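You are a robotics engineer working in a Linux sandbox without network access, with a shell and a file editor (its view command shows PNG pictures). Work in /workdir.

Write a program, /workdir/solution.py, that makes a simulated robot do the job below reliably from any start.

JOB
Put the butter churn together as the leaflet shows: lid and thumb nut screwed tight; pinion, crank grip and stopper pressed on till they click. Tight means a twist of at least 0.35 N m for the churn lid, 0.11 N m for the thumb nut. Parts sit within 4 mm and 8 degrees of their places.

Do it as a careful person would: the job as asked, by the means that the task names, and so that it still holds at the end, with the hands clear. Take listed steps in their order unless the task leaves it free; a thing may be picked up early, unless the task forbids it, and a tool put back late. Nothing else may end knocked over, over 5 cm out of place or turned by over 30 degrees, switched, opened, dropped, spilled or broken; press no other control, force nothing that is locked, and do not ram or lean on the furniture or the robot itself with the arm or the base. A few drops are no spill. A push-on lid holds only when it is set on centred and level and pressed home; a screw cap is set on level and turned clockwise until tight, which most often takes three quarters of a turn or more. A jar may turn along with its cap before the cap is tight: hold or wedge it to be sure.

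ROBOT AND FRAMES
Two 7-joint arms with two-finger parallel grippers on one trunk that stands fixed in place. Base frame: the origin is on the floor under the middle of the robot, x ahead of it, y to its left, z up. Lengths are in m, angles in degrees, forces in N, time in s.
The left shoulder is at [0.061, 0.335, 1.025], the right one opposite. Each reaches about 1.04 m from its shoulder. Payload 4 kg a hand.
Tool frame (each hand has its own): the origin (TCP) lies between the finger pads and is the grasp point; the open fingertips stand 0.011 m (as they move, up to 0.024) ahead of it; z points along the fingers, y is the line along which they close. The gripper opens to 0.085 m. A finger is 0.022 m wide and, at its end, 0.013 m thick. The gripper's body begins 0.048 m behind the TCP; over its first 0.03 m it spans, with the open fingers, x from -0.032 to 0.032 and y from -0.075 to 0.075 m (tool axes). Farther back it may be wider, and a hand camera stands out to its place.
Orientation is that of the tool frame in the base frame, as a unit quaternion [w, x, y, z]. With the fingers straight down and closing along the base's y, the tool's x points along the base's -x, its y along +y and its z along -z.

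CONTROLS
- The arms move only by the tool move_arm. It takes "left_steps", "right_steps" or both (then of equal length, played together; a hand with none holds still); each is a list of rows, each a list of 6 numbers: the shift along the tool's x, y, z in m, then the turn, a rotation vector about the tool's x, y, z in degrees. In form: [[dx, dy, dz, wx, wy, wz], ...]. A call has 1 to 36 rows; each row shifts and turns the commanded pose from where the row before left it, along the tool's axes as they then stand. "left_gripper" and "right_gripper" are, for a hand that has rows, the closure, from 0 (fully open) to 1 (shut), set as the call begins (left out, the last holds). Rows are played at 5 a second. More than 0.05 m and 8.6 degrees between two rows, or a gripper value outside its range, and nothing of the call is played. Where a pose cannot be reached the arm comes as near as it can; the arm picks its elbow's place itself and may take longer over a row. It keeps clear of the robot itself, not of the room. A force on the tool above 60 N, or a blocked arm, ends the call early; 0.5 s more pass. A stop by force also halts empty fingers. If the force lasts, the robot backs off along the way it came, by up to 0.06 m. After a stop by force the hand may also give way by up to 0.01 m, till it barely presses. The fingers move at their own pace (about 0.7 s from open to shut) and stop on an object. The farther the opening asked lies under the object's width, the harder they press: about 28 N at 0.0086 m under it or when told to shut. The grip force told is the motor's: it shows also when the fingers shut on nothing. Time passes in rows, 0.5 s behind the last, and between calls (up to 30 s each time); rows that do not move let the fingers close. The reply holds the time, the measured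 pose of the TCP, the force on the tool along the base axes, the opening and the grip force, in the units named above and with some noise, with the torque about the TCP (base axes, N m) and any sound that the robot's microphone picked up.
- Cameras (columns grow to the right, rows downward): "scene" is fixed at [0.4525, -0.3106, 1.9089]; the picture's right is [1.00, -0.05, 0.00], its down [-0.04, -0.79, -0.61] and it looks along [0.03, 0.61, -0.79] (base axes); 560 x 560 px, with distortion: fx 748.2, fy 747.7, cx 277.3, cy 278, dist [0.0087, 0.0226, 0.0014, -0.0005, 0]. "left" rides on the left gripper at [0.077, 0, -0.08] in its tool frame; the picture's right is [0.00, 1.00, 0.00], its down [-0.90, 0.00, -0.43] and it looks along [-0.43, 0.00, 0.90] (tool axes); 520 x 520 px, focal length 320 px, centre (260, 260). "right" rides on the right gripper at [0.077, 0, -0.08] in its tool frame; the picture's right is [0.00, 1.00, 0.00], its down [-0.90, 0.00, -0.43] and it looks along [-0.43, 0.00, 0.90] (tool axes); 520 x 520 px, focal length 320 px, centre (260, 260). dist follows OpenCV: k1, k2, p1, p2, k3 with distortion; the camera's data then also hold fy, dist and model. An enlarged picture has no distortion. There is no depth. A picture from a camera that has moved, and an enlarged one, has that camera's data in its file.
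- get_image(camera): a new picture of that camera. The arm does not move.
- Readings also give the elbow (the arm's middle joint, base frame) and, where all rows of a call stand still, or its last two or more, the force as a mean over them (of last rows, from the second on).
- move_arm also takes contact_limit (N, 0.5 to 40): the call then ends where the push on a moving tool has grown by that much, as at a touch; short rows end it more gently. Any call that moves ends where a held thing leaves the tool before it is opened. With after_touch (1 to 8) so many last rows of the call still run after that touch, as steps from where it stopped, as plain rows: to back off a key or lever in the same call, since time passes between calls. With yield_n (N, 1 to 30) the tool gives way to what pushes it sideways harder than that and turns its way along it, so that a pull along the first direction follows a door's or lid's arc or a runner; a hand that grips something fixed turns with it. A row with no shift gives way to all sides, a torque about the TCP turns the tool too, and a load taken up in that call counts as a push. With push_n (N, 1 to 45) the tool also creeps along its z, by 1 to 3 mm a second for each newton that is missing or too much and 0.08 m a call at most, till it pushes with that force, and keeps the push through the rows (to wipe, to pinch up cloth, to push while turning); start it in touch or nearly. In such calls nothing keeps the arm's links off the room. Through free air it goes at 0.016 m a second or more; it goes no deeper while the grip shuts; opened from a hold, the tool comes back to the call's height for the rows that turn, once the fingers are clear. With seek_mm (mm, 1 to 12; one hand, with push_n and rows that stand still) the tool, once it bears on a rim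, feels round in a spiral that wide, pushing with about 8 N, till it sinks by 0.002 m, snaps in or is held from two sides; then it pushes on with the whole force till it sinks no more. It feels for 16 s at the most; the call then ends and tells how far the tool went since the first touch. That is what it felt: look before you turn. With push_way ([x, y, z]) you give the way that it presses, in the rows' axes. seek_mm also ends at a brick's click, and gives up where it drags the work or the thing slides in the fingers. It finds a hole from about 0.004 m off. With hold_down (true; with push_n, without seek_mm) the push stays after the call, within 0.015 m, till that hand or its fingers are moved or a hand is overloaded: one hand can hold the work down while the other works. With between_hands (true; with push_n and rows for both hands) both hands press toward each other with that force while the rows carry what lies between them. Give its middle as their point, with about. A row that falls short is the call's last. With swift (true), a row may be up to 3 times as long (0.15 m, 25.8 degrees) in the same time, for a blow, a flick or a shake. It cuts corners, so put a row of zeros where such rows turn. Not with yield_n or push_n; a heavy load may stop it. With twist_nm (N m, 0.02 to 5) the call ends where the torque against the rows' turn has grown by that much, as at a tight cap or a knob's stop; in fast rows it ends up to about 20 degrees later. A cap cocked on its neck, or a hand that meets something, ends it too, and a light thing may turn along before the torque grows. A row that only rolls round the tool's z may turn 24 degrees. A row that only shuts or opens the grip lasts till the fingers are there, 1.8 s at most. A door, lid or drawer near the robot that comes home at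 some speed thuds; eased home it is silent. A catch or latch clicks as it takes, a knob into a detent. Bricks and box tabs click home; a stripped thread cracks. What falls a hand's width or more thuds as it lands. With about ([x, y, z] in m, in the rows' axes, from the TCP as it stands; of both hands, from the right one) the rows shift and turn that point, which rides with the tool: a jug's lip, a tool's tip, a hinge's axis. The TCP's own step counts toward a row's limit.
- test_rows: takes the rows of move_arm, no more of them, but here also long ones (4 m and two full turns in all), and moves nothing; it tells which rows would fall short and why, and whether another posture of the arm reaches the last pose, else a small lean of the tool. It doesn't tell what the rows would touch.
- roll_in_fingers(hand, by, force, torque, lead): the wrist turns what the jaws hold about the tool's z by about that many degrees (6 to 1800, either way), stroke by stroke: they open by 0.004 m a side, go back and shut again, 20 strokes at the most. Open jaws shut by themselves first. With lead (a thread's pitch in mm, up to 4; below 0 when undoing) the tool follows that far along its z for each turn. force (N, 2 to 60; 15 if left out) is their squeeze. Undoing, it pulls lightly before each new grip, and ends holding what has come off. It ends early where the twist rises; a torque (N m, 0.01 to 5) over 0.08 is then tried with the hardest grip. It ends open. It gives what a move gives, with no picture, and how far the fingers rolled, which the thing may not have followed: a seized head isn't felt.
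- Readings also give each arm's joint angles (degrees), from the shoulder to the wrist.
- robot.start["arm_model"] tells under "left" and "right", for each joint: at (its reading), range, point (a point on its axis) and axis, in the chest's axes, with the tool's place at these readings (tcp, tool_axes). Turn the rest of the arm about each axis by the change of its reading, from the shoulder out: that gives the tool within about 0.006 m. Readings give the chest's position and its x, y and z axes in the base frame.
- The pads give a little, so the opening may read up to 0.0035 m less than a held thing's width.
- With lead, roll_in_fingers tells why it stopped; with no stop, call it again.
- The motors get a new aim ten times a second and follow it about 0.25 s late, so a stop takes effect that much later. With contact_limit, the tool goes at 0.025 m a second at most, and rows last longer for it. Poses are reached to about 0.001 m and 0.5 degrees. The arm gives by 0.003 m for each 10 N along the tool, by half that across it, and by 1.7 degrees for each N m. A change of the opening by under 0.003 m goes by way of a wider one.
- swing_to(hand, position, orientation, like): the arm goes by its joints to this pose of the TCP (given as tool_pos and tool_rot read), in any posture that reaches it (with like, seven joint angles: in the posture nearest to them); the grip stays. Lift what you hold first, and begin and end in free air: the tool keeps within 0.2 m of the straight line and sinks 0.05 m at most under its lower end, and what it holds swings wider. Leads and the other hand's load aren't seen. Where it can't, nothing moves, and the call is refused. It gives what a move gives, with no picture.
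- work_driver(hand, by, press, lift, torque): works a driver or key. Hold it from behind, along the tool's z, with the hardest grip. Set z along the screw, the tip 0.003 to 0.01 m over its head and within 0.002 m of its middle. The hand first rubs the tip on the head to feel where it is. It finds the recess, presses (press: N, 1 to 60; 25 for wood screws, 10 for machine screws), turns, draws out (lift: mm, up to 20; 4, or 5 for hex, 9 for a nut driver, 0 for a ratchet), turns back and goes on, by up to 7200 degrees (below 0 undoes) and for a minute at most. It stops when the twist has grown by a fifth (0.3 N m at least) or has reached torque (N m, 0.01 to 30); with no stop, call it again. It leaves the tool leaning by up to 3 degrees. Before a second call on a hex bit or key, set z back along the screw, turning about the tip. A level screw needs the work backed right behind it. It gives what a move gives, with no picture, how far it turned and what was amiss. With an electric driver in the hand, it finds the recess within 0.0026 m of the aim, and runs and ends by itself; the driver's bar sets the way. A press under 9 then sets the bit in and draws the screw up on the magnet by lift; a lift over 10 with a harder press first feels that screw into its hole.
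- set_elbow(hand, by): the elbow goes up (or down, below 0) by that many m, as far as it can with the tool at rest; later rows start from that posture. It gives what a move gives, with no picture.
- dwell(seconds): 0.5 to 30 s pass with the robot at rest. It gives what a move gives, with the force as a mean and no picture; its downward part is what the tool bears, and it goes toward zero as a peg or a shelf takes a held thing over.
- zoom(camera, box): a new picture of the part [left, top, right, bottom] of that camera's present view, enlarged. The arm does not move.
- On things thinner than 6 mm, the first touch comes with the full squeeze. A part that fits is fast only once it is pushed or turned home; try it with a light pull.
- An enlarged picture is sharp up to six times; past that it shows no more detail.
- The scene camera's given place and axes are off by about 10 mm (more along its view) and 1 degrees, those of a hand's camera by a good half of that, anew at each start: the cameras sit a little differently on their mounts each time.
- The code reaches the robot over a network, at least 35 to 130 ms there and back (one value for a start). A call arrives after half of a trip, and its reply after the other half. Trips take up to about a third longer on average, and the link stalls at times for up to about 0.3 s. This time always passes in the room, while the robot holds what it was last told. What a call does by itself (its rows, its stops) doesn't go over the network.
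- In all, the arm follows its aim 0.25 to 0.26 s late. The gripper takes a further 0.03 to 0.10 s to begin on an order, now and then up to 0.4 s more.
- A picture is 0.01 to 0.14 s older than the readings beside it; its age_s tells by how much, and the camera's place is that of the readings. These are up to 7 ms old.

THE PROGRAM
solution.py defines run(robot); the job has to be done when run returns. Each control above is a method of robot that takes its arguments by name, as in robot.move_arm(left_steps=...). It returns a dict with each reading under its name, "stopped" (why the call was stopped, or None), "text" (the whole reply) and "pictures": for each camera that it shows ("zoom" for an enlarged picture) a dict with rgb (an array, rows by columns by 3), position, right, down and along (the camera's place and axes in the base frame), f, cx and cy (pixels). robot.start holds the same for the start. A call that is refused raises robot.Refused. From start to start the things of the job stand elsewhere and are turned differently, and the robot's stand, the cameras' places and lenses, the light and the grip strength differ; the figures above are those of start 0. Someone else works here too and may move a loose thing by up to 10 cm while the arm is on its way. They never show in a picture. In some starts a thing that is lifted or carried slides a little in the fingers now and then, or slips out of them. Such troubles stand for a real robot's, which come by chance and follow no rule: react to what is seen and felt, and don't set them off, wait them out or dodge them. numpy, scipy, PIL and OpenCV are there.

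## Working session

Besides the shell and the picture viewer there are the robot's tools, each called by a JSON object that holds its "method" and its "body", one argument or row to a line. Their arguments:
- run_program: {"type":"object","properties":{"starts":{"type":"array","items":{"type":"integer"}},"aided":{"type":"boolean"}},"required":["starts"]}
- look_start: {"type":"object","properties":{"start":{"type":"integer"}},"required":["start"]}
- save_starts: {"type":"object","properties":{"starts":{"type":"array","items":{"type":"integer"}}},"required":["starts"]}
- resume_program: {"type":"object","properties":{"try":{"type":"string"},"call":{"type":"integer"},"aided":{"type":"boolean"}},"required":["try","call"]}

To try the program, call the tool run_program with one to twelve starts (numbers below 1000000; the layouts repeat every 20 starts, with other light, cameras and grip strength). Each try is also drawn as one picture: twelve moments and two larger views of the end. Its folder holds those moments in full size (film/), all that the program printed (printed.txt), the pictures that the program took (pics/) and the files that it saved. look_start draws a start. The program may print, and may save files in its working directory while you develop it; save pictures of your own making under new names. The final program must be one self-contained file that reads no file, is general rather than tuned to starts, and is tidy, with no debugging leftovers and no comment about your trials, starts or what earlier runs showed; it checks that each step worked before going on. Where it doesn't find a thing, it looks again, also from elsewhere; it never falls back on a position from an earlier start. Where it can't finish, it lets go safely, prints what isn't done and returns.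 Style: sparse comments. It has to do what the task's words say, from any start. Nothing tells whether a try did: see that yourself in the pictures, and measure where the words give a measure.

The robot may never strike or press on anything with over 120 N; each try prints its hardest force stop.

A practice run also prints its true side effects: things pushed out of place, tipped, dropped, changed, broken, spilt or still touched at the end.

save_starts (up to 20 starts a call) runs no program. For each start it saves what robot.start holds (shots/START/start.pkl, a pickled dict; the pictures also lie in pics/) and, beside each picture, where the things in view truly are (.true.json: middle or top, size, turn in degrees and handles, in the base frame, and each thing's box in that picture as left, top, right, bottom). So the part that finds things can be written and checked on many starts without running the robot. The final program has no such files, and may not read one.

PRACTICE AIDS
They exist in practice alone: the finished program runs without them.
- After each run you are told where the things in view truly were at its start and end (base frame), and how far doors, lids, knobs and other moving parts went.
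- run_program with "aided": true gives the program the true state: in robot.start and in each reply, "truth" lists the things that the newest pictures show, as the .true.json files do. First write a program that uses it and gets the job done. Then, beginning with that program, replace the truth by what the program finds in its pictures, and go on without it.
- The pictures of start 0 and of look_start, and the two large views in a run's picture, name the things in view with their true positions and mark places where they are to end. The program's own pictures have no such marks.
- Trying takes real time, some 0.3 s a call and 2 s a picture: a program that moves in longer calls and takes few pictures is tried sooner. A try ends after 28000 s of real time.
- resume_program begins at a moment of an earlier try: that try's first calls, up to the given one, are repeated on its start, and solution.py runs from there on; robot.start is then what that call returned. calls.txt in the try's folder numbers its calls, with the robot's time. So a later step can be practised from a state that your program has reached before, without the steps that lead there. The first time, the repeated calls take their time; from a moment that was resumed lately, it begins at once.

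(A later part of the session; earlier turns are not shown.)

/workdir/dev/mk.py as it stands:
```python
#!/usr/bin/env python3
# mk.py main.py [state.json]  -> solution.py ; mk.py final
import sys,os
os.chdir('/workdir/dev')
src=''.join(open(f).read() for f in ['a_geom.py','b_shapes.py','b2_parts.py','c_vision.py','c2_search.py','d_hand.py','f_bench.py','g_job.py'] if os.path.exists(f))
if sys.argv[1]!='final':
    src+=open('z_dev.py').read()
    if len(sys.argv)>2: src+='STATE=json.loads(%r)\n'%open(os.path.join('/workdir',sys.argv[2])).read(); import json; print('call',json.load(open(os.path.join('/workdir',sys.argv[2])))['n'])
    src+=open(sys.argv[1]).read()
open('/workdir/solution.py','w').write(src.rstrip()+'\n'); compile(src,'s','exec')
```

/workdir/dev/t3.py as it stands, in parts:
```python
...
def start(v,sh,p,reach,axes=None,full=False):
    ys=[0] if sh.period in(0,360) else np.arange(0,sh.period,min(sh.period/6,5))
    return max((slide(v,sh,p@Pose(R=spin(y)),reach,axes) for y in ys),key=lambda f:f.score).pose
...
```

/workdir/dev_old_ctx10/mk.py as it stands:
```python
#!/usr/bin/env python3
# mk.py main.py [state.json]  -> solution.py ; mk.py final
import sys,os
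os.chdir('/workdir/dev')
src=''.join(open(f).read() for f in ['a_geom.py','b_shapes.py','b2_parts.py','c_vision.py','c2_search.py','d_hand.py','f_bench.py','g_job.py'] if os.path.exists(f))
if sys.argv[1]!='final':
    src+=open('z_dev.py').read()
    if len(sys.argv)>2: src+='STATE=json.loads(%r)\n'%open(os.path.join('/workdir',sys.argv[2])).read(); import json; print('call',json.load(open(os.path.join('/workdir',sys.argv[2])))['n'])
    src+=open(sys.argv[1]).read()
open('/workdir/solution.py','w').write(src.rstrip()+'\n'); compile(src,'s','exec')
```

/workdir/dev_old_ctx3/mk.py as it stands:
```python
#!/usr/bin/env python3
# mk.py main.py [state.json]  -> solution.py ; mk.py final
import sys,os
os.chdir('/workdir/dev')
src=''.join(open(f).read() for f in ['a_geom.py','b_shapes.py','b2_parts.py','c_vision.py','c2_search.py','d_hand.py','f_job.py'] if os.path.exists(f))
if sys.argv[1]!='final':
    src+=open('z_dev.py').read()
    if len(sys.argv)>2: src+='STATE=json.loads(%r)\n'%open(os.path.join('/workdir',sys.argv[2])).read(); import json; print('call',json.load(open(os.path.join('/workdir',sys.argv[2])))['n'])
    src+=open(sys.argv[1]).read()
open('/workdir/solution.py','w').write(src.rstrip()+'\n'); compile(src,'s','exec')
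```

View /tmp/f266.png

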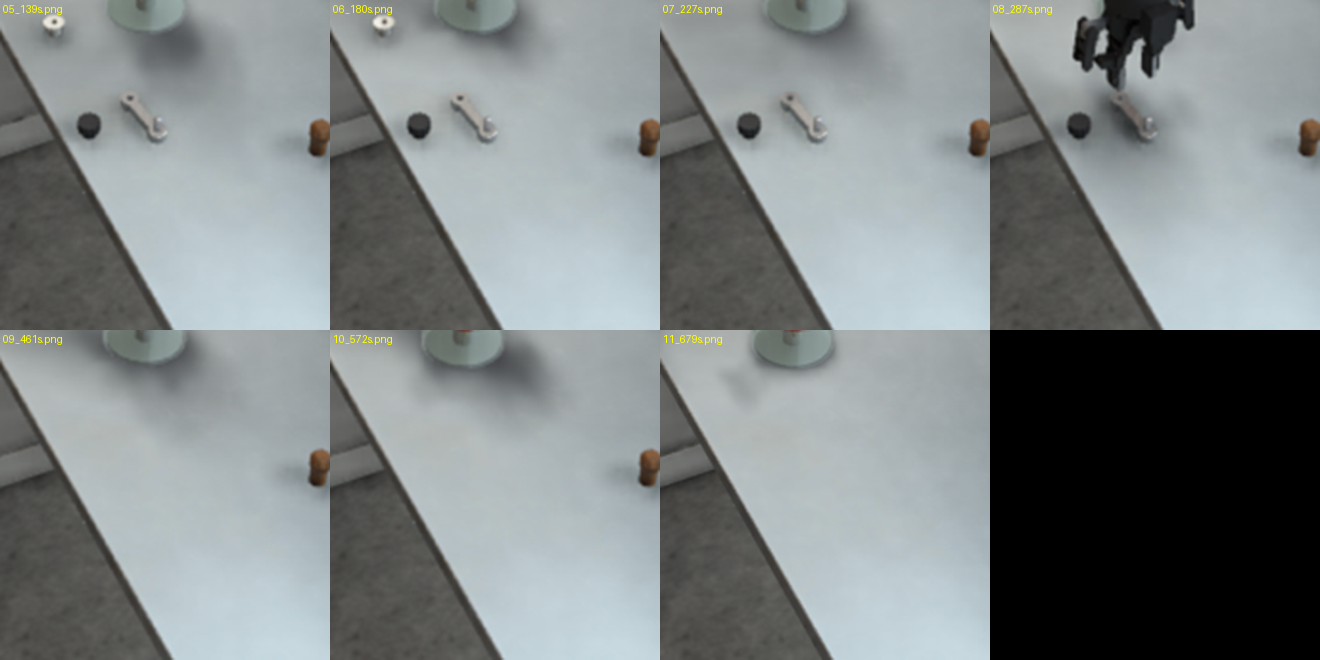

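View /tmp/p266.png

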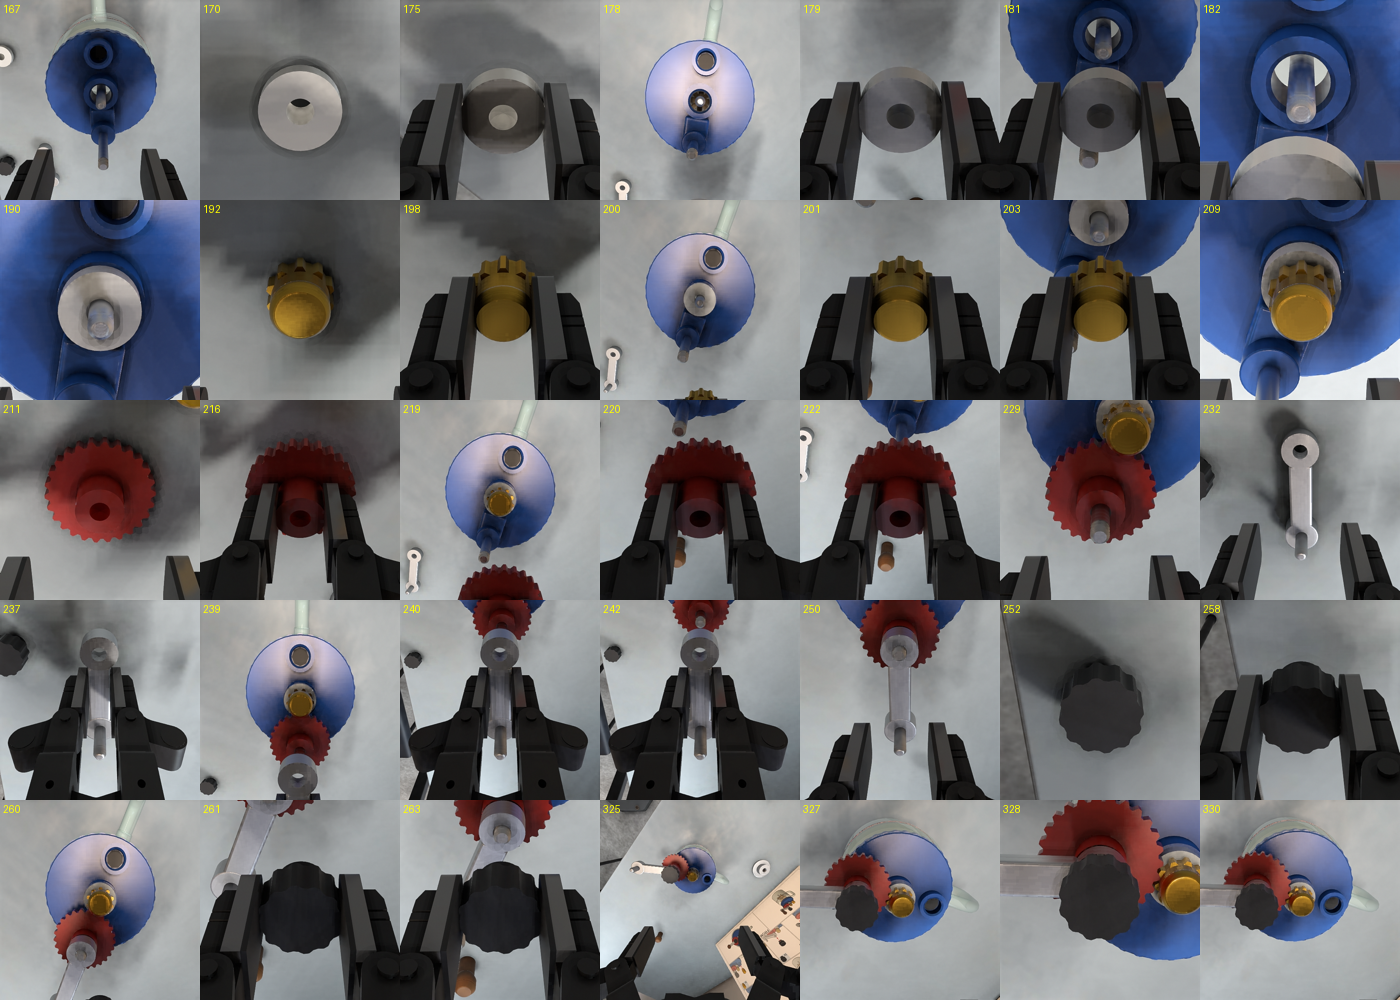

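```bash
cd /workdir && cat dev/d_hand.py; grep -n "NUT_\|POST_PLAY" dev/*.py | grep -v final_ | grep -v "^dev/e" | head -30
```

```text
# -------------------------------------------------------------------- hand

FINGERS_DOWN = np.diag([-1.0, 1.0, -1.0])
PICTURE = 520
FOCAL = 320.0
WIDEST = 0.085
SHOULDER = np.array([0.061, 0.335, 1.025])
UPPER_ARM, FOREARM, TOOL_LENGTH, REACH = 0.421, 0.314, 0.31, 0.727
USUAL_POSTURE = [-35, 15, 0, 85, 0, 80, -145]
STILL = [0.0] * 6


def pointing(yaw, lean=0.0):
    """Fingers down; `lean` tips them away from the camera's side."""
    return spin(yaw) @ FINGERS_DOWN @ turn((0, 1, 0), -lean)


def tip_reach(opening):
    """How far the fingertips stand ahead of the TCP."""
    return np.sqrt(0.057 ** 2 - (opening / 2 - 0.006) ** 2) - 0.033


def finger_shape(opening):
    half, tip = opening / 2 / MM, tip_reach(opening) / MM
    return Shape([box(64, 150, -100, -48)] + [
        box(length, thick, z0, z1, at=(0, side * (half + gap + thick / 2), 0))
        for side in (-1, 1) for length, thick, gap, z0, z1 in ((23, 18, -0.5, tip - 39, tip + 0.5),
                                                               (40, 45, 1, -50, tip - 36))])


def hand_boxes(opening, load=None):
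    """Opposite corners of boxes about the pads, the rest of the hand and the points `load`; tool frame."""
    half, tip = opening / 2, tip_reach(opening)
    boxes = [(-0.011, half, 0.011, half + 0.014, tip), (-0.011, -half - 0.014, 0.011, -half, tip),
             (-0.02, half, 0.02, half + 0.03, tip - 0.03), (-0.02, -half - 0.03, 0.02, -half, tip - 0.03),
             (-0.032, -0.075, 0.032, 0.075, -0.04), (-0.075, -0.025, 0.11, 0.025, -0.068),
             (-0.05, -0.05, 0.09, 0.05, -0.11)]
    boxes = [[(x0, y0, -0.4), (x1, y1, z1)] for x0, y0, x1, y1, z1 in boxes]
    if load is not None:
        boxes.append([load.min(0), load.max(0)])
    return np.array(boxes)


def lowest(tool, boxes):
    low, high = boxes[:, 0], boxes[:, 1]
    return tool.p[2] + np.minimum(low * tool.R[2], high * tool.R[2]).sum(axis=1).min()


def clearance(tool, boxes, points):
    low, high = boxes[:, 0], boxes[:, 1]
    P = tool.inv()(points)[:, None]
    out = np.maximum(low - P, P - high)
    return float((np.linalg.norm(np.maximum(out, 0), axis=2) + np.minimum(out.max(axis=2), 0)).min(initial=1))


def backed(tool, rise):
    """The tool drawn back along its axis until it is that much higher."""
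    return tool.shifted(tool.axis * max(rise, 0) / tool.axis[2])


def wrist_of(tool):
    return tool.p - TOOL_LENGTH * tool.axis


def distance_out(point):
    return float(np.linalg.norm((point - SHOULDER)[:2]))


def stretch(tool):
    return float(np.linalg.norm(wrist_of(tool) - SHOULDER))


def elbow_of(tool, way=UP):
    """Where the elbow is when it stands out as far as it can toward `way`."""
    span, along = np.clip(stretch(tool), 0.15, UPPER_ARM + FOREARM - MM), unit(wrist_of(tool) - SHOULDER)
    run = (span ** 2 + UPPER_ARM ** 2 - FOREARM ** 2) / (2 * span)
    return SHOULDER + run * along + np.sqrt(UPPER_ARM ** 2 - run ** 2) * unit(way - along * (along @ way))


def reachable(tool, spare=0.0):
    return (distance_out(wrist_of(tool)) > 0.26 and stretch(tool) < REACH - spare
            and angle_between(wrist_of(tool) - elbow_of(tool), tool.axis) < 112)


def wrist_turn(tool):
    """The hand's yaw against the arm's own bearing; the wrist's range is about -340 to 0."""
    return wrap(bearing(-tool.R[:, 0]) - bearing(tool.p - SHOULDER) + 170) - 170


def workable(tool):
    """Whether the hand can come down to this pose and go back up."""
    return -300 < wrist_turn(tool) < -12 and reachable(tool, 0.012) and reachable(backed(tool, 0.06), 0.012)


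def plumb(tool):
    return tool.turned(turn(hinge_between(tool.axis, -UP), 180 - tool.tilt), tool.p)


def swing_between(a, b):
    return wrist_turn(b) + bearing(b.p - SHOULDER) - wrist_turn(a) - bearing(a.p - SHOULDER)


def glide(a, b):
    """Poses after `a` up to `b`, turning the way that the wrist can."""
    swing = swing_between(a, b)
    rest = Rotation.from_matrix((spin(swing) @ a.R).T @ b.R).as_rotvec(degrees=True)
    count = 1 + int(np.linalg.norm((b.p - a.p)[:2]) / 0.03 + (abs(swing) + np.linalg.norm(rest)) / 15)
    return [Pose(a.p + share * (b.p - a.p), spin(share * swing) @ a.R @ turn(rest, share))
            for share in np.linspace(0, 1, count + 1)[1:]]


def within_reach(tool):
    """The nearest pose that the arm can take: less lean toward the shoulder, else nearer or farther."""
    for _ in range(60):
        if reachable(tool):
            break
        out = unit((tool.p - SHOULDER) * [1, 1, 0])
        if distance_out(wrist_of(tool)) < 0.3:
            tool = tool.shifted(0.005 * out)
        elif tool.axis @ out < -0.01:
            tool = tool.turned(turn(np.cross(out, UP), 1), tool.p)
        else:
            tool = tool.shifted(-0.005 * out)
    return tool


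def way_out(tool, rise):
    """Poses that draw the tool back along its axis, as far as the arm lets it."""
    return [within_reach(backed(tool, r)) for r in np.linspace(0, rise, 2 + int(max(rise, 0) / 0.06))[1:]]


class Trouble(Exception):
    """A step did not go as planned; it can be begun afresh."""


class Lost(Trouble):
    """What the hand held has left it."""


class OutOfReach(Trouble):
    """The arm came only as near as it could."""


class GiveUp(Exception):
    """The job cannot be finished."""


class Hand:
    """One arm. Rows count from the commanded pose, so `aim` keeps an estimate of it."""

    def __init__(self, robot, side):
        self.robot, self.side = robot, side
        self.reply = robot.start
        self.aim = self.pose
        self.mount = Pose()
        self.heard = ""

    def read(self, name):
        return self.reply[f"{self.side}_{name}"]

    @property
    def pose(self):
        w, x, y, z = self.read("tool_rot")
        return Pose(self.read("tool_pos"), Rotation.from_quat([x, y, z, w]).as_matrix())

    @property
    def opening(self):
        return self.read("opening")

    def note(self, reply):
        self.reply = reply
        self.heard += " " + str(reply.get("heard", ""))
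        return reply["stopped"]

    def send(self, rows, **options):
        stopped = self.note(self.robot.move_arm(**{f"{self.side}_steps": np.array(rows).tolist()}, **options))
        for row in rows:
            self.aim = self.aim @ small_move(np.concatenate([row[:3], np.radians(row[3:])]))
        return stopped or ("out of reach" if "out of reach" in self.reply["text"] else None)

    def play(self, rows, opening=None, **options):
        """Returns why the rows ended early, if that is a stop which `options` ask for."""
        grip = {} if opening is None else {f"{self.side}_gripper": float(np.clip(1 - opening / WIDEST, 0, 1))}
        stopped = None
        for i in range(0, len(rows), 36):
            stopped = stopped or self.send(rows[i:i + 36], **grip, **options)
        if np.any(rows) or options:
            before = self.aim.p
            while not (stopped or options) and min(np.linalg.norm(self.pose.p - self.aim.p) - 2 * MM,
                                                   np.linalg.norm(self.pose.p - before) - 0.5 * MM) > 0:
                before = self.pose.p
                stopped = self.send([STILL] * 2)
            self.follow()
        if stopped:
            self.aim = self.pose
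            if "left the tool" in stopped:
                raise Lost("it left the fingers")
            if stopped == "out of reach":
                raise OutOfReach(stopped)
            if not {"contact_limit", "twist_nm", "seek_mm"} & set(options):
                raise Trouble(stopped)
        return stopped

    def follow(self):
        off = self.aim.inv() @ self.pose
        error = np.concatenate([off.p, Rotation.from_matrix(off.R).as_rotvec()])
        scatter = np.repeat([1.5 * MM, np.radians(0.8)], 3)
        self.aim = self.aim @ small_move(error - 0.65 * np.clip(error, -scatter, scatter))

    def rows(self, path, speed=0.03, rate=8.2):
        """Rows through the poses of `path`, each at most `speed` m and `rate` degrees."""
        rows, here = [], self.aim
        for goal in path:
            swing = Rotation.from_matrix(here.R.T @ goal.R).as_rotvec(degrees=True)
            shift = goal.p - here.p
            n = int(max(np.linalg.norm(shift) / speed, np.linalg.norm(swing) / rate)) + 1
            R = here.R
            for _ in range(n):
                rows.append(np.concatenate([R.T @ shift, swing]) / n)
                R = R @ Rotation.from_rotvec(swing / n, degrees=True).as_matrix()
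            here = goal
        return rows

    def go(self, *path, opening=None, speed=0.03, **options):
        rows = self.rows(path, speed)
        return self.play(rows[:-1] + [0.7 * rows[-1], 0.3 * rows[-1], STILL], opening, **options)

    def set_fingers(self, opening):
        self.play([STILL], opening)

    def press(self, force, rows=(STILL,) * 5, **options):
        return self.play(list(rows), push_n=float(force), push_way=(self.aim.R.T @ -UP).tolist(), **options)

    def clockwise(self, angle, pivot, rate):
        """Rows that turn the tool about the upright through `pivot`."""
        turns = np.linspace(0, angle, int(np.ceil(angle / rate)) + 1)[1:]
        return self.rows([self.aim.turned(spin(-a), pivot) for a in turns])

    def roll(self, angle, torque, pitch):
        """Run a nut down between the fingers, by that angle or until it comes to a stop."""
        for _ in range(5):
            if angle < 6 or self.note(self.robot.roll_in_fingers(hand=self.side, by=min(angle, 1800), force=20,
                                                                 torque=torque, lead=pitch)):
                break
            angle -= self.reply["fingers rolled"]
        self.aim = self.pose

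    def lift_elbow(self, sag=0.0):
        if self.pose.tilt > 170 and elbow_of(self.pose)[2] - self.read("elbow")[2] > sag:
            self.note(self.robot.set_elbow(hand=self.side, by=0.15))
            self.aim = self.pose

    def untwist(self, tool):
        """A shoulder that stands the wrong way round soon meets its stop; swing to `tool` in the usual posture."""
        if abs(self.read("joint angles")[0]) > 100:
            self.go(*way_out(self.aim, tool.p[2] - self.aim.p[2]))
            self.note(self.robot.swing_to(hand=self.side, position=tool.p.tolist(), like=USUAL_POSTURE,
                                          orientation=np.roll(Rotation.from_matrix(tool.R).as_quat(), 1).tolist()))
            self.aim = self.pose

    def shows(self, point):
        x, y, z = (self.pose @ CAMERA).inv()(point)
        u, v = FOCAL * x / z, FOCAL * y / z
        return z > 0 and abs(u) < 215 and -215 < v < (170 if abs(u) < 1000 * self.opening - 20 else 25)

    def look(self, point=None, size=None):
        """A picture of `size` m about `point`, or of the camera's whole view."""
        box = (0, 0, PICTURE, PICTURE)
        if point is not None:
            x, y, z = (self.pose @ CAMERA @ self.mount).inv()(point)
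            z = max(z, 0.01)
            half = int(np.clip(FOCAL * size / z / 2, 43, PICTURE / 2))
            u, v = np.clip(PICTURE / 2 + FOCAL * np.array([x, y]) / z, half, PICTURE - half).astype(int)
            box = (u - half, v - half, u + half, v + half)
        reply = self.robot.zoom(camera=self.side, box=[int(b) for b in box])
        view = View(reply["pictures"]["zoom"], self.pose.p, self.mount)
        view.screen([(finger_shape(self.opening), view.tool)])
        return view


dev/b2_parts.py:70:LID_TWIST, NUT_TWIST = 0.5, 0.165
dev/b2_parts.py:71:NUT_RUN = 1850  # degrees that the nut runs freely on its thread
dev/b2_parts.py:72:POST_PLAY = 14  # degrees that the lid's post turns in the fingers before its rib catches
dev/b2_parts.py:73:BLOCK_FOOT, LID_TIGHT, NUT_PITCH, NUT_TRAVEL = 8 * MM, 113 * MM, 1.25, 6.5 * MM
dev/g_job.py:114:            heights = (-NUT_TRAVEL, -NUT_TRAVEL / 2) if name == "nut" else (0.003,) if name in PRESSED else ()
dev/g_job.py:246:        turned = wrap(self.at["jar"].yaw - self.load.yaw - POST_PLAY)
dev/g_job.py:283:        while len(twists) < 45 and wrist_turn(hand.aim) > -275 and sum(twists[-3:]) / 3 < NUT_TWIST:
dev/g_job.py:285:        return sum(twists[-3:]) / 3 >= NUT_TWIST
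dev/g_job.py:290:        self.hand.roll(NUT_RUN, 0.07, NUT_PITCH)
dev/g_job.py:299:        if seat.p[2] - self.at["nut"].p[2] < NUT_TRAVEL / 2:
```

```bash
cd /workdir && sed -n '/def release/,/def well_held/p' dev/f_bench.py | head -80; sed -n '/def lose/,/^$/p' dev/f_bench.py; sed -n '/def take_hold/,/^$/p' dev/f_bench.py; sed -n '/def close_on/,/^$/p' dev/f_bench.py; for d in runs/07[589]_* runs/080_*; do echo -n "${d#runs/}:$(grep -c roll_in $d/calls.txt) "; done
```

```text
    def release(self, spare=0.012):
        if self.hand.read("ft_force")[2] > 3:
            self.hand.press(1)
        self.at[self.held] = self.load
        self.held, self.seated = None, False
        self.hand.set_fingers(self.hand.opening + spare)

    def lose(self):
        if self.held:
            self.at[self.held] = self.load
            self.forget(self.held)
            self.held, self.seated = None, False

    def lower(self, *places, force=6):
        """Carry the held part through `places` until it is stopped."""
        return self.hand.go(*(self.tool_for(place) for place in places), speed=0.005, contact_limit=force)

    def free_spots(self):
        """Clear spots between the places where things stood at first, the best first."""
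        area, points, here = outline_of(self.first_places), self.obstacles(), self.load.p
        radius = np.hypot(*(SHAPES[self.held].skin - SHAPES[self.held].middle)[:, :2].T).max()
        radius = SHAPES[self.held].reach if self.held == "dasher" else radius
        tall = np.minimum(0.4 * (points[:, 2] - self.table), 0.05)

        def worth(spot):
            room = (np.linalg.norm(points[:, :2] - spot[:2], axis=1) - tall).min() - radius
            return (3 * min(room, 0.015) + min(room, 0.06) + 0.6 * min(depth_in(area, spot), 0.05)
                    - 2 * max(abs(distance_out(spot) - 0.5) - 0.12, 0)
                    - 0.04 * np.linalg.norm((spot - here)[:2]))

        low, high = np.min(self.first_places, axis=0), np.max(self.first_places, axis=0)
        grid = [np.array([x, y, 0]) for x in np.arange(low[0], high[0], 0.02) for y in np.arange(low[1], high[1], 0.02)]
        spots = []
        for spot in sorted([s for s in grid + self.first_places if depth_in(area, s) > -MM], key=worth, reverse=True):
            if all(np.linalg.norm((spot - other)[:2]) > 0.06 for other in spots):
                spots.append(spot)
        return [(100 * (worth(spots[0]) - worth(spot)), spot) for spot in spots[:8]]

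    def hindrance(self, spot, top, points):
        """How hard it would be to lean toward the held part's top, once it lies there."""
        part = PARTS[self.held]
        waist = np.append(spot[:2], self.table + 0.025) + spin(top)[:, 0] * (part.waist - SHAPES[self.held].middle)[2]
        regrasps = [(lean, Pose(waist, turn(spin(top)[:, 1], lean) @ pointing(top))) for lean in (50, 38, 24)]
        return min(70, *(58 - lean - self.merit(tool, part.waist_width + SPARE, points) for lean, tool in regrasps))

    def places_on_table(self):
        """Upright if the hand can lean that far, else lying so that it can lean far in the next grasp."""
        name, part, shape = self.held, PARTS[self.held], SHAPES[self.held]
        boxes, opening, points = hand_boxes(self.hand.opening), self.hand.opening + 0.02, self.obstacles()
        hinge = hinge_between(-self.in_hand.R[2], UP)
        tilts = [(tilt, tilt / 2) for tilt in range(0, part.rights + 1, 4)]
        if self.skew > 40:
            tilts += [(part.lying + more, 40 + more / 2) for more in (0, 6, 12, 18)] + [(180, 110)]
        if name == "dasher" and self.skew < part.skew:
            places = [self.at["block"] @ Pose(UP * BLOCK_FOOT, spin(yaw)) for yaw in range(0, 360, 15)]
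            yield from ((0, self.tool_for(place), opening, place) for place in places)
        for spot_cost, spot in self.free_spots():
            for top in range(0, 360, 15):
                hindrance = self.hindrance(spot, top, points) if self.skew > 40 else 0
                for tilt, cost in tilts:
                    R = spin(top + 90 - bearing(hinge)) @ turn(hinge, tilt)
                    place = Pose((*(spot - R @ shape.middle)[:2], self.table - (shape.skin @ R[2]).min()), R)
                    drop = max(self.table + 0.002 - lowest(self.tool_for(place), boxes), 0)
                    if drop < 0.016:
                        cost += spot_cost + 1.5 * drop / MM + hindrance * (part.rights < tilt < 180)
                        yield cost, self.tool_for(place.raised(drop)), opening, place.raised(drop)

    def let_down(self):
        """Lower the held part over a clear spot, however it hangs, and let go where it touches."""
        name, spot = self.held, self.free_spots()[0][1]
        self.travel(above(spot, self.table + 0.03 + 2 * SHAPES[name].reach))
        self.hand.go(self.hand.aim.at_height(self.table + 0.027), speed=0.005, contact_limit=3)
        self.release(0.03)
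        self.forget(name)

    def put_down(self):
        name = self.held
        try:
            tool, _, place = self.choose(self.places_on_table())
        except GiveUp:
    def lose(self):
        if self.held:
            self.at[self.held] = self.load
            self.forget(self.held)
            self.held, self.seated = None, False

    def take_hold(self, name):
        hand = self.hand
        for _ in range(3):
            upright = self.stands(name)
            grasps = self.upright_grasps if upright else self.fallen_grasps
            grasp, opening = self.choose(grasps(name), name)
            self.travel(backed(grasp, 0.06 * -grasp.axis[2]), opening)
            self.sight(name)
            nearest = min((tool for _, tool, wide in grasps(name) if wide == opening),
                          key=lambda tool: np.linalg.norm(tool.R - grasp.R), default=Pose())
            if (self.stands(name) == upright and np.linalg.norm(nearest.p - grasp.p) < 0.012
                    and np.linalg.norm(nearest.R - grasp.R) < 0.3):
                break
        else:
            raise Trouble("it does not stay in place")
        hand.go(backed(nearest, 0.04 * -grasp.axis[2]), contact_limit=6)
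        if hand.go(nearest, speed=0.005, contact_limit=6):
            raise Trouble("the fingers met something")
        self.close_on(name, opening - SPARE)

    def close_on(self, name, width):
        self.hand.set_fingers(0)
        if abs(self.hand.opening - width) > 0.004:
            self.hand.set_fingers(max(width, self.hand.opening) + 0.02)
            raise Trouble("the fingers missed it")
        self.held, self.in_hand = name, self.hand.pose.inv() @ self.at[name]
        self.grip_score, self.misses = SURE + 0.1, 0

075_start242:3 075_start243:3 075_start244:2 075_start245:3 075_start246:0 075_start247:3 075_start248:2 078_start249:3 078_start250:2 078_start251:2 078_start252:3 078_start253:3 078_start254:2 078_start255:2 079_start256:3 079_start257:3 079_start258:2 079_start259:2 079_start260:2 079_start261:3 079_start262:3 080_start263:5 080_start264:3 080_start265:2 080_start266:4 080_start267:3 080_start268:3 
```

```bash
cd /workdir && grep -n -B3 -A3 roll_in runs/080_start263/calls.txt | cut -d- -f2- | cut -d: -f2- | tr '\n' ';'; cat > solution.py <<'E'
def run(robot):
    print(robot.start["stopped"]); print(robot.start["text"][:1800])
E
```

```text
196 310.6 s move_arm;197 312.2 s move_arm;198 313.8 s move_arm;199 378.9 s roll_in_fingers;200 438.9 s roll_in_fingers;201 452.9 s roll_in_fingers;202 454.0 s move_arm;203 455.2 s move_arm;204 456.6 s move_arm;-;208 463.7 s move_arm;209 465.5 s move_arm;210 466.7 s move_arm;211 498.1 s roll_in_fingers;212 502.2 s move_arm;213 503.4 s move_arm;214 504.8 s move_arm;-;266 592.7 s move_arm;267 595.3 s move_arm;268 596.5 s move_arm;269 607.6 s roll_in_fingers;270 608.8 s move_arm;271 610.2 s move_arm;272 611.6 s move_arm;
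```

{"method": "resume_program", "body": {
  "try": "080_start266",
  "call": 244,
  "aided": true
}}

```text
start 266: the program ran to its end; ended at 352 s after 0 calls; force stops 0; side effects: churn lid is still touched; picture: runs/081_start266/film.png
truly, at the start (base frame, m): churn jar middle [0.5, 0.509, 0.802], turned -45.0 degrees; churn dasher middle [0.527, 0.688, 0.829], turned 25.0 degrees; shaft bush middle [0.421, 0.4, 0.75], turned 36.0 degrees; drive gear middle [0.394, 0.639, 0.752], turned 78.0 degrees; churn crank middle [0.58, 0.294, 0.756], turned -39.0 degrees; churn lid middle [0.708, 0.418, 0.782], turned -22.0 degrees; pinion gear middle [0.326, 0.54, 0.75], turned 72.0 degrees; thumb nut middle [0.527, 0.251, 0.751], turned 47.0 degrees; crank grip middle [0.785, 0.32, 0.762], turned 28.0 degrees; stopper middle [0.337, 0.677, 0.754], turned 66.0 degrees; dasher block middle [0.527, 0.688, 0.754], turned 25.0 degrees; churn leaflet middle [0.744, 0.755, 0.873], turned -38.0 degrees
truly, at the end (base frame, m): churn jar middle [0.499, 0.508, 0.802], turned -45.0 degrees; churn dasher middle [0.518, 0.489, 0.828], turned 3.0 degrees; shaft bush middle [0.518, 0.489, 0.883], turned 93.0 degrees; drive gear middle [0.544, 0.464, 0.906], turned 48.0 degrees; churn crank middle [0.58, 0.294, 0.756], turned -39.0 degrees; churn lid middle [0.518, 0.489, 0.896], turned -43.0 degrees; pinion gear middle [0.518, 0.489, 0.904], turned 49.0 degrees; thumb nut middle [0.527, 0.251, 0.751], turned 47.0 degrees; crank grip middle [0.785, 0.32, 0.762], turned 28.0 degrees; stopper middle [0.337, 0.677, 0.754], turned 66.0 degrees; dasher block middle [0.527, 0.688, 0.754], turned 25.0 degrees; churn leaflet middle [0.744, 0.755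, 0.873], turned -38.0 degrees
None
t: 352.2
left_tool_pos: [0.5454, 0.4661, 0.9618]
left_tool_rot: [0.0, 0.408, 0.913, 0.002]
left_ft_force: [0.5, 0.3, 10.5]
left_mean force: [0.18, 0.41, 11.93]
left_wrist_torque: [-0.02, -0.02, 0.03]
left_opening: 0.0
left_finger_force: 15.9
left_joint angles: [-6.2, 30.4, 15.3, 82.1, -8.1, 68.5, -109.4]
left_elbow: [0.2728, 0.3595, 1.3891]
right_tool_pos: [0.2809, -0.0999, 1.1496]
right_tool_rot: [0.0, 0.0, 1.0, 0.0]
right_ft_force: [-0.7, 0.5, -0.8]
right_mean force: [0.02, -0.12, -0.08]
right_wrist_torque: [0.01, 0.04, -0.04]
right_opening: 0.0851
right_finger_force: 0.0
right_joint angles: [46.0, 0.7, 0.1, 86.8, 0.0, 92.5, 134.1]
right_elbow: [0.0678, -0.3308, 1.4436]
left joints allow a turn about the tool's z of: [340.0, -110.0]
chest position: [-0.0002, -0.0003, 1.0249]
chest axes: [[1.0, 0.0, 0.0002], [0.0, 1.0, 0.0002], [-0.0002, -0.0002, 1.0]]
```

```bash
cd /workdir && python3 dev/mk.py e0.py; cat dev/e0.py; grep -h -B3 "^ *! \(fasten\|screw_nut\|tighten_nut\)" runs/0[5-7]*/log.txt | cut -c1-260 | tail -40; sed -n 198,285p runs/080_start263/calls.txt | awk '{printf "%s:%.1f%s ", $1, $2-p, ($4=="move_arm"?"":$4); p=$2}'; echo; sed -n 1,80p dev/z_dev.py
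```

```text
--
 locate lid Fit(519.0,479.5,852.7 yaw -46.4 tilt 0.0) s=0.57
 TRUTH churn jar [0.5, 0.497, 0.802] -44.0 tilt 0 [0.74, 0.865]
 TRUTH churn lid [0.519, 0.478, 0.896] -46.0 tilt 0 [0.853, 0.938]
! fasten GiveUp('lid only')
--
 locate lid Fit(572.6,503.7,852.9 yaw -20.6 tilt 0.0) s=0.59
 TRUTH churn jar [0.549, 0.514, 0.802] -24.0 tilt 0 [0.74, 0.865]
 TRUTH churn lid [0.574, 0.503, 0.896] -21.0 tilt 0 [0.853, 0.938]
! fasten GiveUp('lid only')
--
 locate lid Fit(581.6,500.2,852.8 yaw -57.1 tilt 0.0) s=0.59
 TRUTH churn jar [0.568, 0.522, 0.802] -59.0 tilt 0 [0.74, 0.865]
 TRUTH churn lid [0.582, 0.5, 0.896] -57.0 tilt 0 [0.853, 0.938]
! fasten GiveUp('lid only')
--
 locate lid Fit(583.2,506.2,853.6 yaw -20.8 tilt 0.0) s=0.61
 TRUTH churn jar [0.559, 0.515, 0.802] -20.0 tilt 0 [0.74, 0.865]
 TRUTH churn lid [0.584, 0.506, 0.896] -21.0 tilt 0 [0.853, 0.938]
! fasten GiveUp('lid only')
--
 locate dasher Fit(598.5,504.3,745.3 yaw 101.0 tilt 2.4) s=0.53
 TRUTH churn jar [0.58, 0.514, 0.802] -39.0 tilt 0 [0.74, 0.865]
 TRUTH churn dasher [0.6, 0.497, 0.828] 101.0 tilt 0 [0.747, 0.909]
! fasten Trouble('it did not stay on its seat')
--
 locate lid Fit(598.8,498.2,851.7 yaw -39.5 tilt 0.0) s=0.62
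 TRUTH churn jar [0.578, 0.515, 0.802] -39.0 tilt 0 [0.74, 0.865]
 TRUTH churn lid [0.599, 0.498, 0.896] -39.0 tilt 0 [0.853, 0.938]
! fasten GiveUp('lid only')
--
 locate lid Fit(503.2,491.9,853.4 yaw -36.0 tilt 0.0) s=0.56
 TRUTH churn jar [0.483, 0.508, 0.802] -38.0 tilt 0 [0.74, 0.865]
 TRUTH churn lid [0.504, 0.492, 0.896] -36.0 tilt 0 [0.853, 0.938]
! fasten GiveUp('lid only')
--
 locate lid Fit(559.1,491.0,852.6 yaw -32.0 tilt 0.0) s=0.51
 TRUTH churn jar [0.537, 0.506, 0.802] -34.0 tilt 0 [0.74, 0.865]
 TRUTH churn lid [0.559, 0.491, 0.896] -32.0 tilt 0 [0.853, 0.938]
! fasten GiveUp('lid only')
198:313.8 199:65.1roll_in_fingers 200:60.0roll_in_fingers 201:14.0roll_in_fingers 202:1.1 203:1.2 204:1.4 205:1.8 206:1.8 207:1.8 208:1.7 209:1.8 210:1.2 211:31.4roll_in_fingers 212:4.1 213:1.2 214:1.4 215:1.8 216:1.8 217:1.8 218:1.4 219:1.3 220:1.4 221:1.4 222:1.8 223:1.8 224:1.7 225:1.8 226:1.8 227:1.9 228:1.8 229:1.8 230:1.8 231:1.8 232:1.8 233:1.8 234:1.4 235:1.4 236:1.8 237:1.8 238:1.8 239:1.4 240:1.3 241:1.9 242:1.8 243:1.8 244:1.8 245:1.4 246:1.3 247:1.4 248:1.4 249:1.4 250:1.4 251:1.4 252:1.3 253:1.6 254:1.4 255:2.5set_elbow 256:1.5 257:1.0 258:7.7 259:1.6 260:0.1zoom 261:4.3 262:0.1zoom 263:0.4zoom 264:2.2 265:0.1zoom 266:1.7 267:2.6 268:1.2 269:11.1roll_in_fingers 270:1.2 271:1.4 272:1.4 273:1.4 274:1.3 275:1.4 276:1.6 277:1.0 278:2.4 279:0.1zoom 280:3.7 281:0.1zoom 282:0.3zoom 283:1.5 284:0.1zoom 285:0.4zoom 
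# dev hooks
import sys, pickle, json, time, traceback, functools
np.set_printoptions(precision=4, suppress=True, linewidth=200)
NAMES={'stopper':'stopper','drive gear':'gear','pinion gear':'pinion','shaft bush':'bush','churn jar':'jar','churn crank':'crank','thumb nut':'nut','crank grip':'grip','churn lid':'lid','churn dasher':'dasher','dasher block':'block'}
LOG=open('log.txt','w'); DEPTH=[0]; SPY=[None]; SNAP=[]
def log(*a): print(' '*DEPTH[0]+' '.join(str(x) for x in a),file=LOG,flush=True)
def ps(p): return f'({p.p[0]*1e3:.1f},{p.p[1]*1e3:.1f},{p.p[2]*1e3:.1f} yaw {p.yaw:.1f} tilt {p.tilt:.1f})'
def fmt(v):
    if isinstance(v,Pose): return ps(v)
    if isinstance(v,Fit): return f'Fit{ps(v.pose)} s={v.score:.2f}'
    if isinstance(v,(float,np.floating)): return f'{v:.4f}'
    if isinstance(v,(tuple,list)): return '['+','.join(fmt(x) for x in v[:6])+']'
    if isinstance(v,(str,int,bool,np.bool_,type(None))) or isinstance(v,np.ndarray) and v.size<8: return str(v)
    return type(v).__name__
def truepose(t):
    n=NAMES[t['name']]; R=spin(t['yaw']); p=np.array([*t['centre'][:2],t['foot_top_z'][0]])
    if n=='crank': p-=R[:,0]*.030
    if n=='jar': p+=R[:,0]*.0265
    return Pose(p,R)
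class Spy:
    def __init__(s,r,n=0):
        s.r=r; s.start=r.start; s.last=r.start; s.Refused=r.Refused; s.n=n; s.truth={}; s.upd(r.start); SPY[0]=s
    def upd(s,r):
        for t in r.get('truth') or []: s.truth[t['name']]=t
    def __getattr__(s,k):
        def f(**a):
            s.n+=1
            r=s.last=getattr(s.r,k)(**a); s.upd(r)
            args={x:(len(y) if 'steps' in x else round(y,3) if isinstance(y,float) else y) for x,y in a.items() if x!='push_way'}
            if 'left_tool_pos' in r:
                w,x,y,z=r['left_tool_rot']; p=Pose(r['left_tool_pos'],Rotation.from_quat([x,y,z,w]).as_matrix()@FINGERS_DOWN)
                extra=[l for l in r['text'].split('\n') if not l.startswith(('t:','left_','right_','chest','left joints allow','right joints allow','stops so far','hardest'))]
                log(f"#{s.n} t{r['t']} {k}",str(args).replace("'",'').replace('left_',''),ps(p),'F',r['left_ft_force'],'Tz',r['left_wrist_torque'][2],'w',r['left_opening'],'q7',r['left_joint angles'][6],*(['Q1',r['left_joint angles'][0]] if abs(r['left_joint angles'][0])>80 else []),*(['Q5',r['left_joint angles'][4]] if abs(r['left_joint angles'][4])>90 else []),'el',np.round(r['left_elbow'],2).tolist(),*[e[:400] for e in extra])
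            return r
        return f
def trace(cls,*names):
    for n in names:
        def mk(f,n):
            @functools.wraps(f)
            def g(self,*a,**k):
                log('>',n,*[fmt(x) for x in a if not isinstance(x,View)]); DEPTH[0]+=1
                try: r=f(self,*a,**k)
                except Exception as e: DEPTH[0]-=1; log('!',n,repr(e)); raise
                DEPTH[0]-=1
                if r is not None: log('<',n,fmt(r),('in_hand '+ps(Pose(R=FINGERS_DOWN)@self.in_hand) if n=='check_grip' else ''))
                return r
            return g
        if hasattr(cls,n): setattr(cls,n,mk(getattr(cls,n),n))
_look=Hand.look
def look(self,*a,**k):
    v=_look(self,*a,**k); v.n=SPY[0].n; v.opening=self.opening; return v
Hand.look=look
_refine=refine
def refine(views,shape,pose,*a,**k):
    f=_refine(views,shape,pose,*a,**k)
    name=[n for n in SHAPES if SHAPES[n] is shape]
    for v in views:
        SNAP.append(dict(n=getattr(v,'n',0),name=name[0] if name else '?',guess=(pose.p,pose.R),pose=(f.pose.p,f.pose.R),cam=(v.pose.p,v.pose.R),tcp=v.tool.p,score=f.score,opening=getattr(v,'opening',0),U=[m[0].project(f.pose(m[1])).astype('f2') for m in f.matches if m[0] is v]))
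    return f
def finish(): pickle.dump(SNAP,open('snap.pkl','wb'))
def tr(*names):
    for t in SPY[0].truth.values():
        if NAMES.get(t['name']) in names: log('TRUTH',t['name'],t['centre'],t['yaw'],'tilt',t.get('tilt'),t['foot_top_z'])
_locate=locate
def locate(view,shape,*a,**k):
    f=_locate(view,shape,*a,**k)
    if sys._getframe(1).f_code.co_name not in ('<genexpr>','relocate'): log('locate',([n for n in SHAPES if SHAPES[n] is shape]+['tip'])[0],fmt(f))
    return f
_scan=Bench.scan
def scan(self,*a):
    r=[e for e in _scan(self,*a) if e[0]>0.25]; log('scan',*[f'{n}:{s:.2f}@{p(SHAPES[n].middle)[0]*1e3:.0f},{p(SHAPES[n].middle)[1]*1e3:.0f},t{p.tilt:.0f}#{v.n}' for s,n,p,v in r if s>0.25]); return r
Bench.scan=scan
def after(name,g):
    f=getattr(Job,name)
    def h(self,*a,**k):
        try: return f(self,*a,**k)
        finally: g(self,*a)
    setattr(Job,name,h)
def report(job,*names):
    for n in names:
```

{"method": "run_program", "body": {
  "starts": [263,266],
  "aided": true
}}

```text
start 263: the program ran to its end; ended at 635 s after 291 calls; force stops 0; side effects: none; picture: runs/082_start263/film.png
truly, at the start (base frame, m): churn jar middle [0.5, 0.498, 0.802], turned -43.0 degrees; churn dasher middle [0.504, 0.675, 0.829], turned 28.0 degrees; shaft bush middle [0.323, 0.487, 0.75], turned 31.0 degrees; drive gear middle [0.276, 0.625, 0.752], turned 40.0 degrees; churn crank middle [0.583, 0.3, 0.756], turned -61.0 degrees; churn lid middle [0.716, 0.381, 0.782], turned -35.0 degrees; pinion gear middle [0.402, 0.657, 0.75], turned 23.0 degrees; thumb nut middle [0.517, 0.287, 0.751], turned 30.0 degrees; crank grip middle [0.617, 0.214, 0.762], turned 52.0 degrees; stopper middle [0.472, 0.752, 0.754], turned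 75.0 degrees; dasher block middle [0.504, 0.675, 0.754], turned 28.0 degrees; churn leaflet middle [0.806, 0.634, 0.873], turned -41.0 degrees
truly, at the end (base frame, m): churn jar middle [0.499, 0.496, 0.802], turned -44.0 degrees; churn dasher middle [0.519, 0.478, 0.828], turned 4.0 degrees; shaft bush middle [0.519, 0.478, 0.883], turned -2.0 degrees; drive gear middle [0.544, 0.453, 0.906], turned -10.0 degrees; churn crank middle [0.566, 0.432, 0.934], turned -44.0 degrees; churn lid middle [0.518, 0.478, 0.896], turned -44.0 degrees; pinion gear middle [0.519, 0.478, 0.904], turned -5.0 degrees; thumb nut middle [0.544, 0.452, 0.942], turned -66.0 degrees; crank grip middle [0.589, 0.41, 0.951], turned 67.0 degrees; stopper middle [0.494, 0.501, 0.885], turned 13.0 degrees
The churn is put together.
lid@69:L the fingers are empty; lid@70:L it left the fingers; nut@229:O out of reach

start 266: the program ran to its end; ended at 629 s after 326 calls; force stops 0; side effects: none; picture: runs/082_start266/film.png
truly, at the start (base frame, m): churn jar middle [0.5, 0.509, 0.802], turned -45.0 degrees; churn dasher middle [0.527, 0.688, 0.829], turned 25.0 degrees; shaft bush middle [0.421, 0.4, 0.75], turned 36.0 degrees; drive gear middle [0.394, 0.639, 0.752], turned 78.0 degrees; churn crank middle [0.58, 0.294, 0.756], turned -39.0 degrees; churn lid middle [0.708, 0.418, 0.782], turned -22.0 degrees; pinion gear middle [0.326, 0.54, 0.75], turned 72.0 degrees; thumb nut middle [0.527, 0.251, 0.751], turned 47.0 degrees; crank grip middle [0.785, 0.32, 0.762], turned 28.0 degrees; stopper middle [0.337, 0.677, 0.754], turned 66.0 degrees; dasher block middle [0.527, 0.688, 0.754], turned 25.0 degrees; churn leaflet middle [0.744, 0.755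, 0.873], turned -38.0 degrees
truly, at the end (base frame, m): churn jar middle [0.5, 0.507, 0.802], turned -46.0 degrees; churn dasher middle [0.519, 0.488, 0.828], turned 3.0 degrees; shaft bush middle [0.519, 0.488, 0.883], turned 92.0 degrees; drive gear middle [0.544, 0.463, 0.906], turned 55.0 degrees; churn crank middle [0.566, 0.441, 0.934], turned -45.0 degrees; churn lid middle [0.519, 0.488, 0.896], turned -45.0 degrees; pinion gear middle [0.519, 0.488, 0.904], turned 37.0 degrees; thumb nut middle [0.544, 0.462, 0.942], turned -49.0 degrees; crank grip middle [0.587, 0.419, 0.951], turned 33.0 degrees; stopper middle [0.495, 0.512, 0.885], turned 12.0 degrees
The churn is put together.
crank@199:T it is not where it was
```

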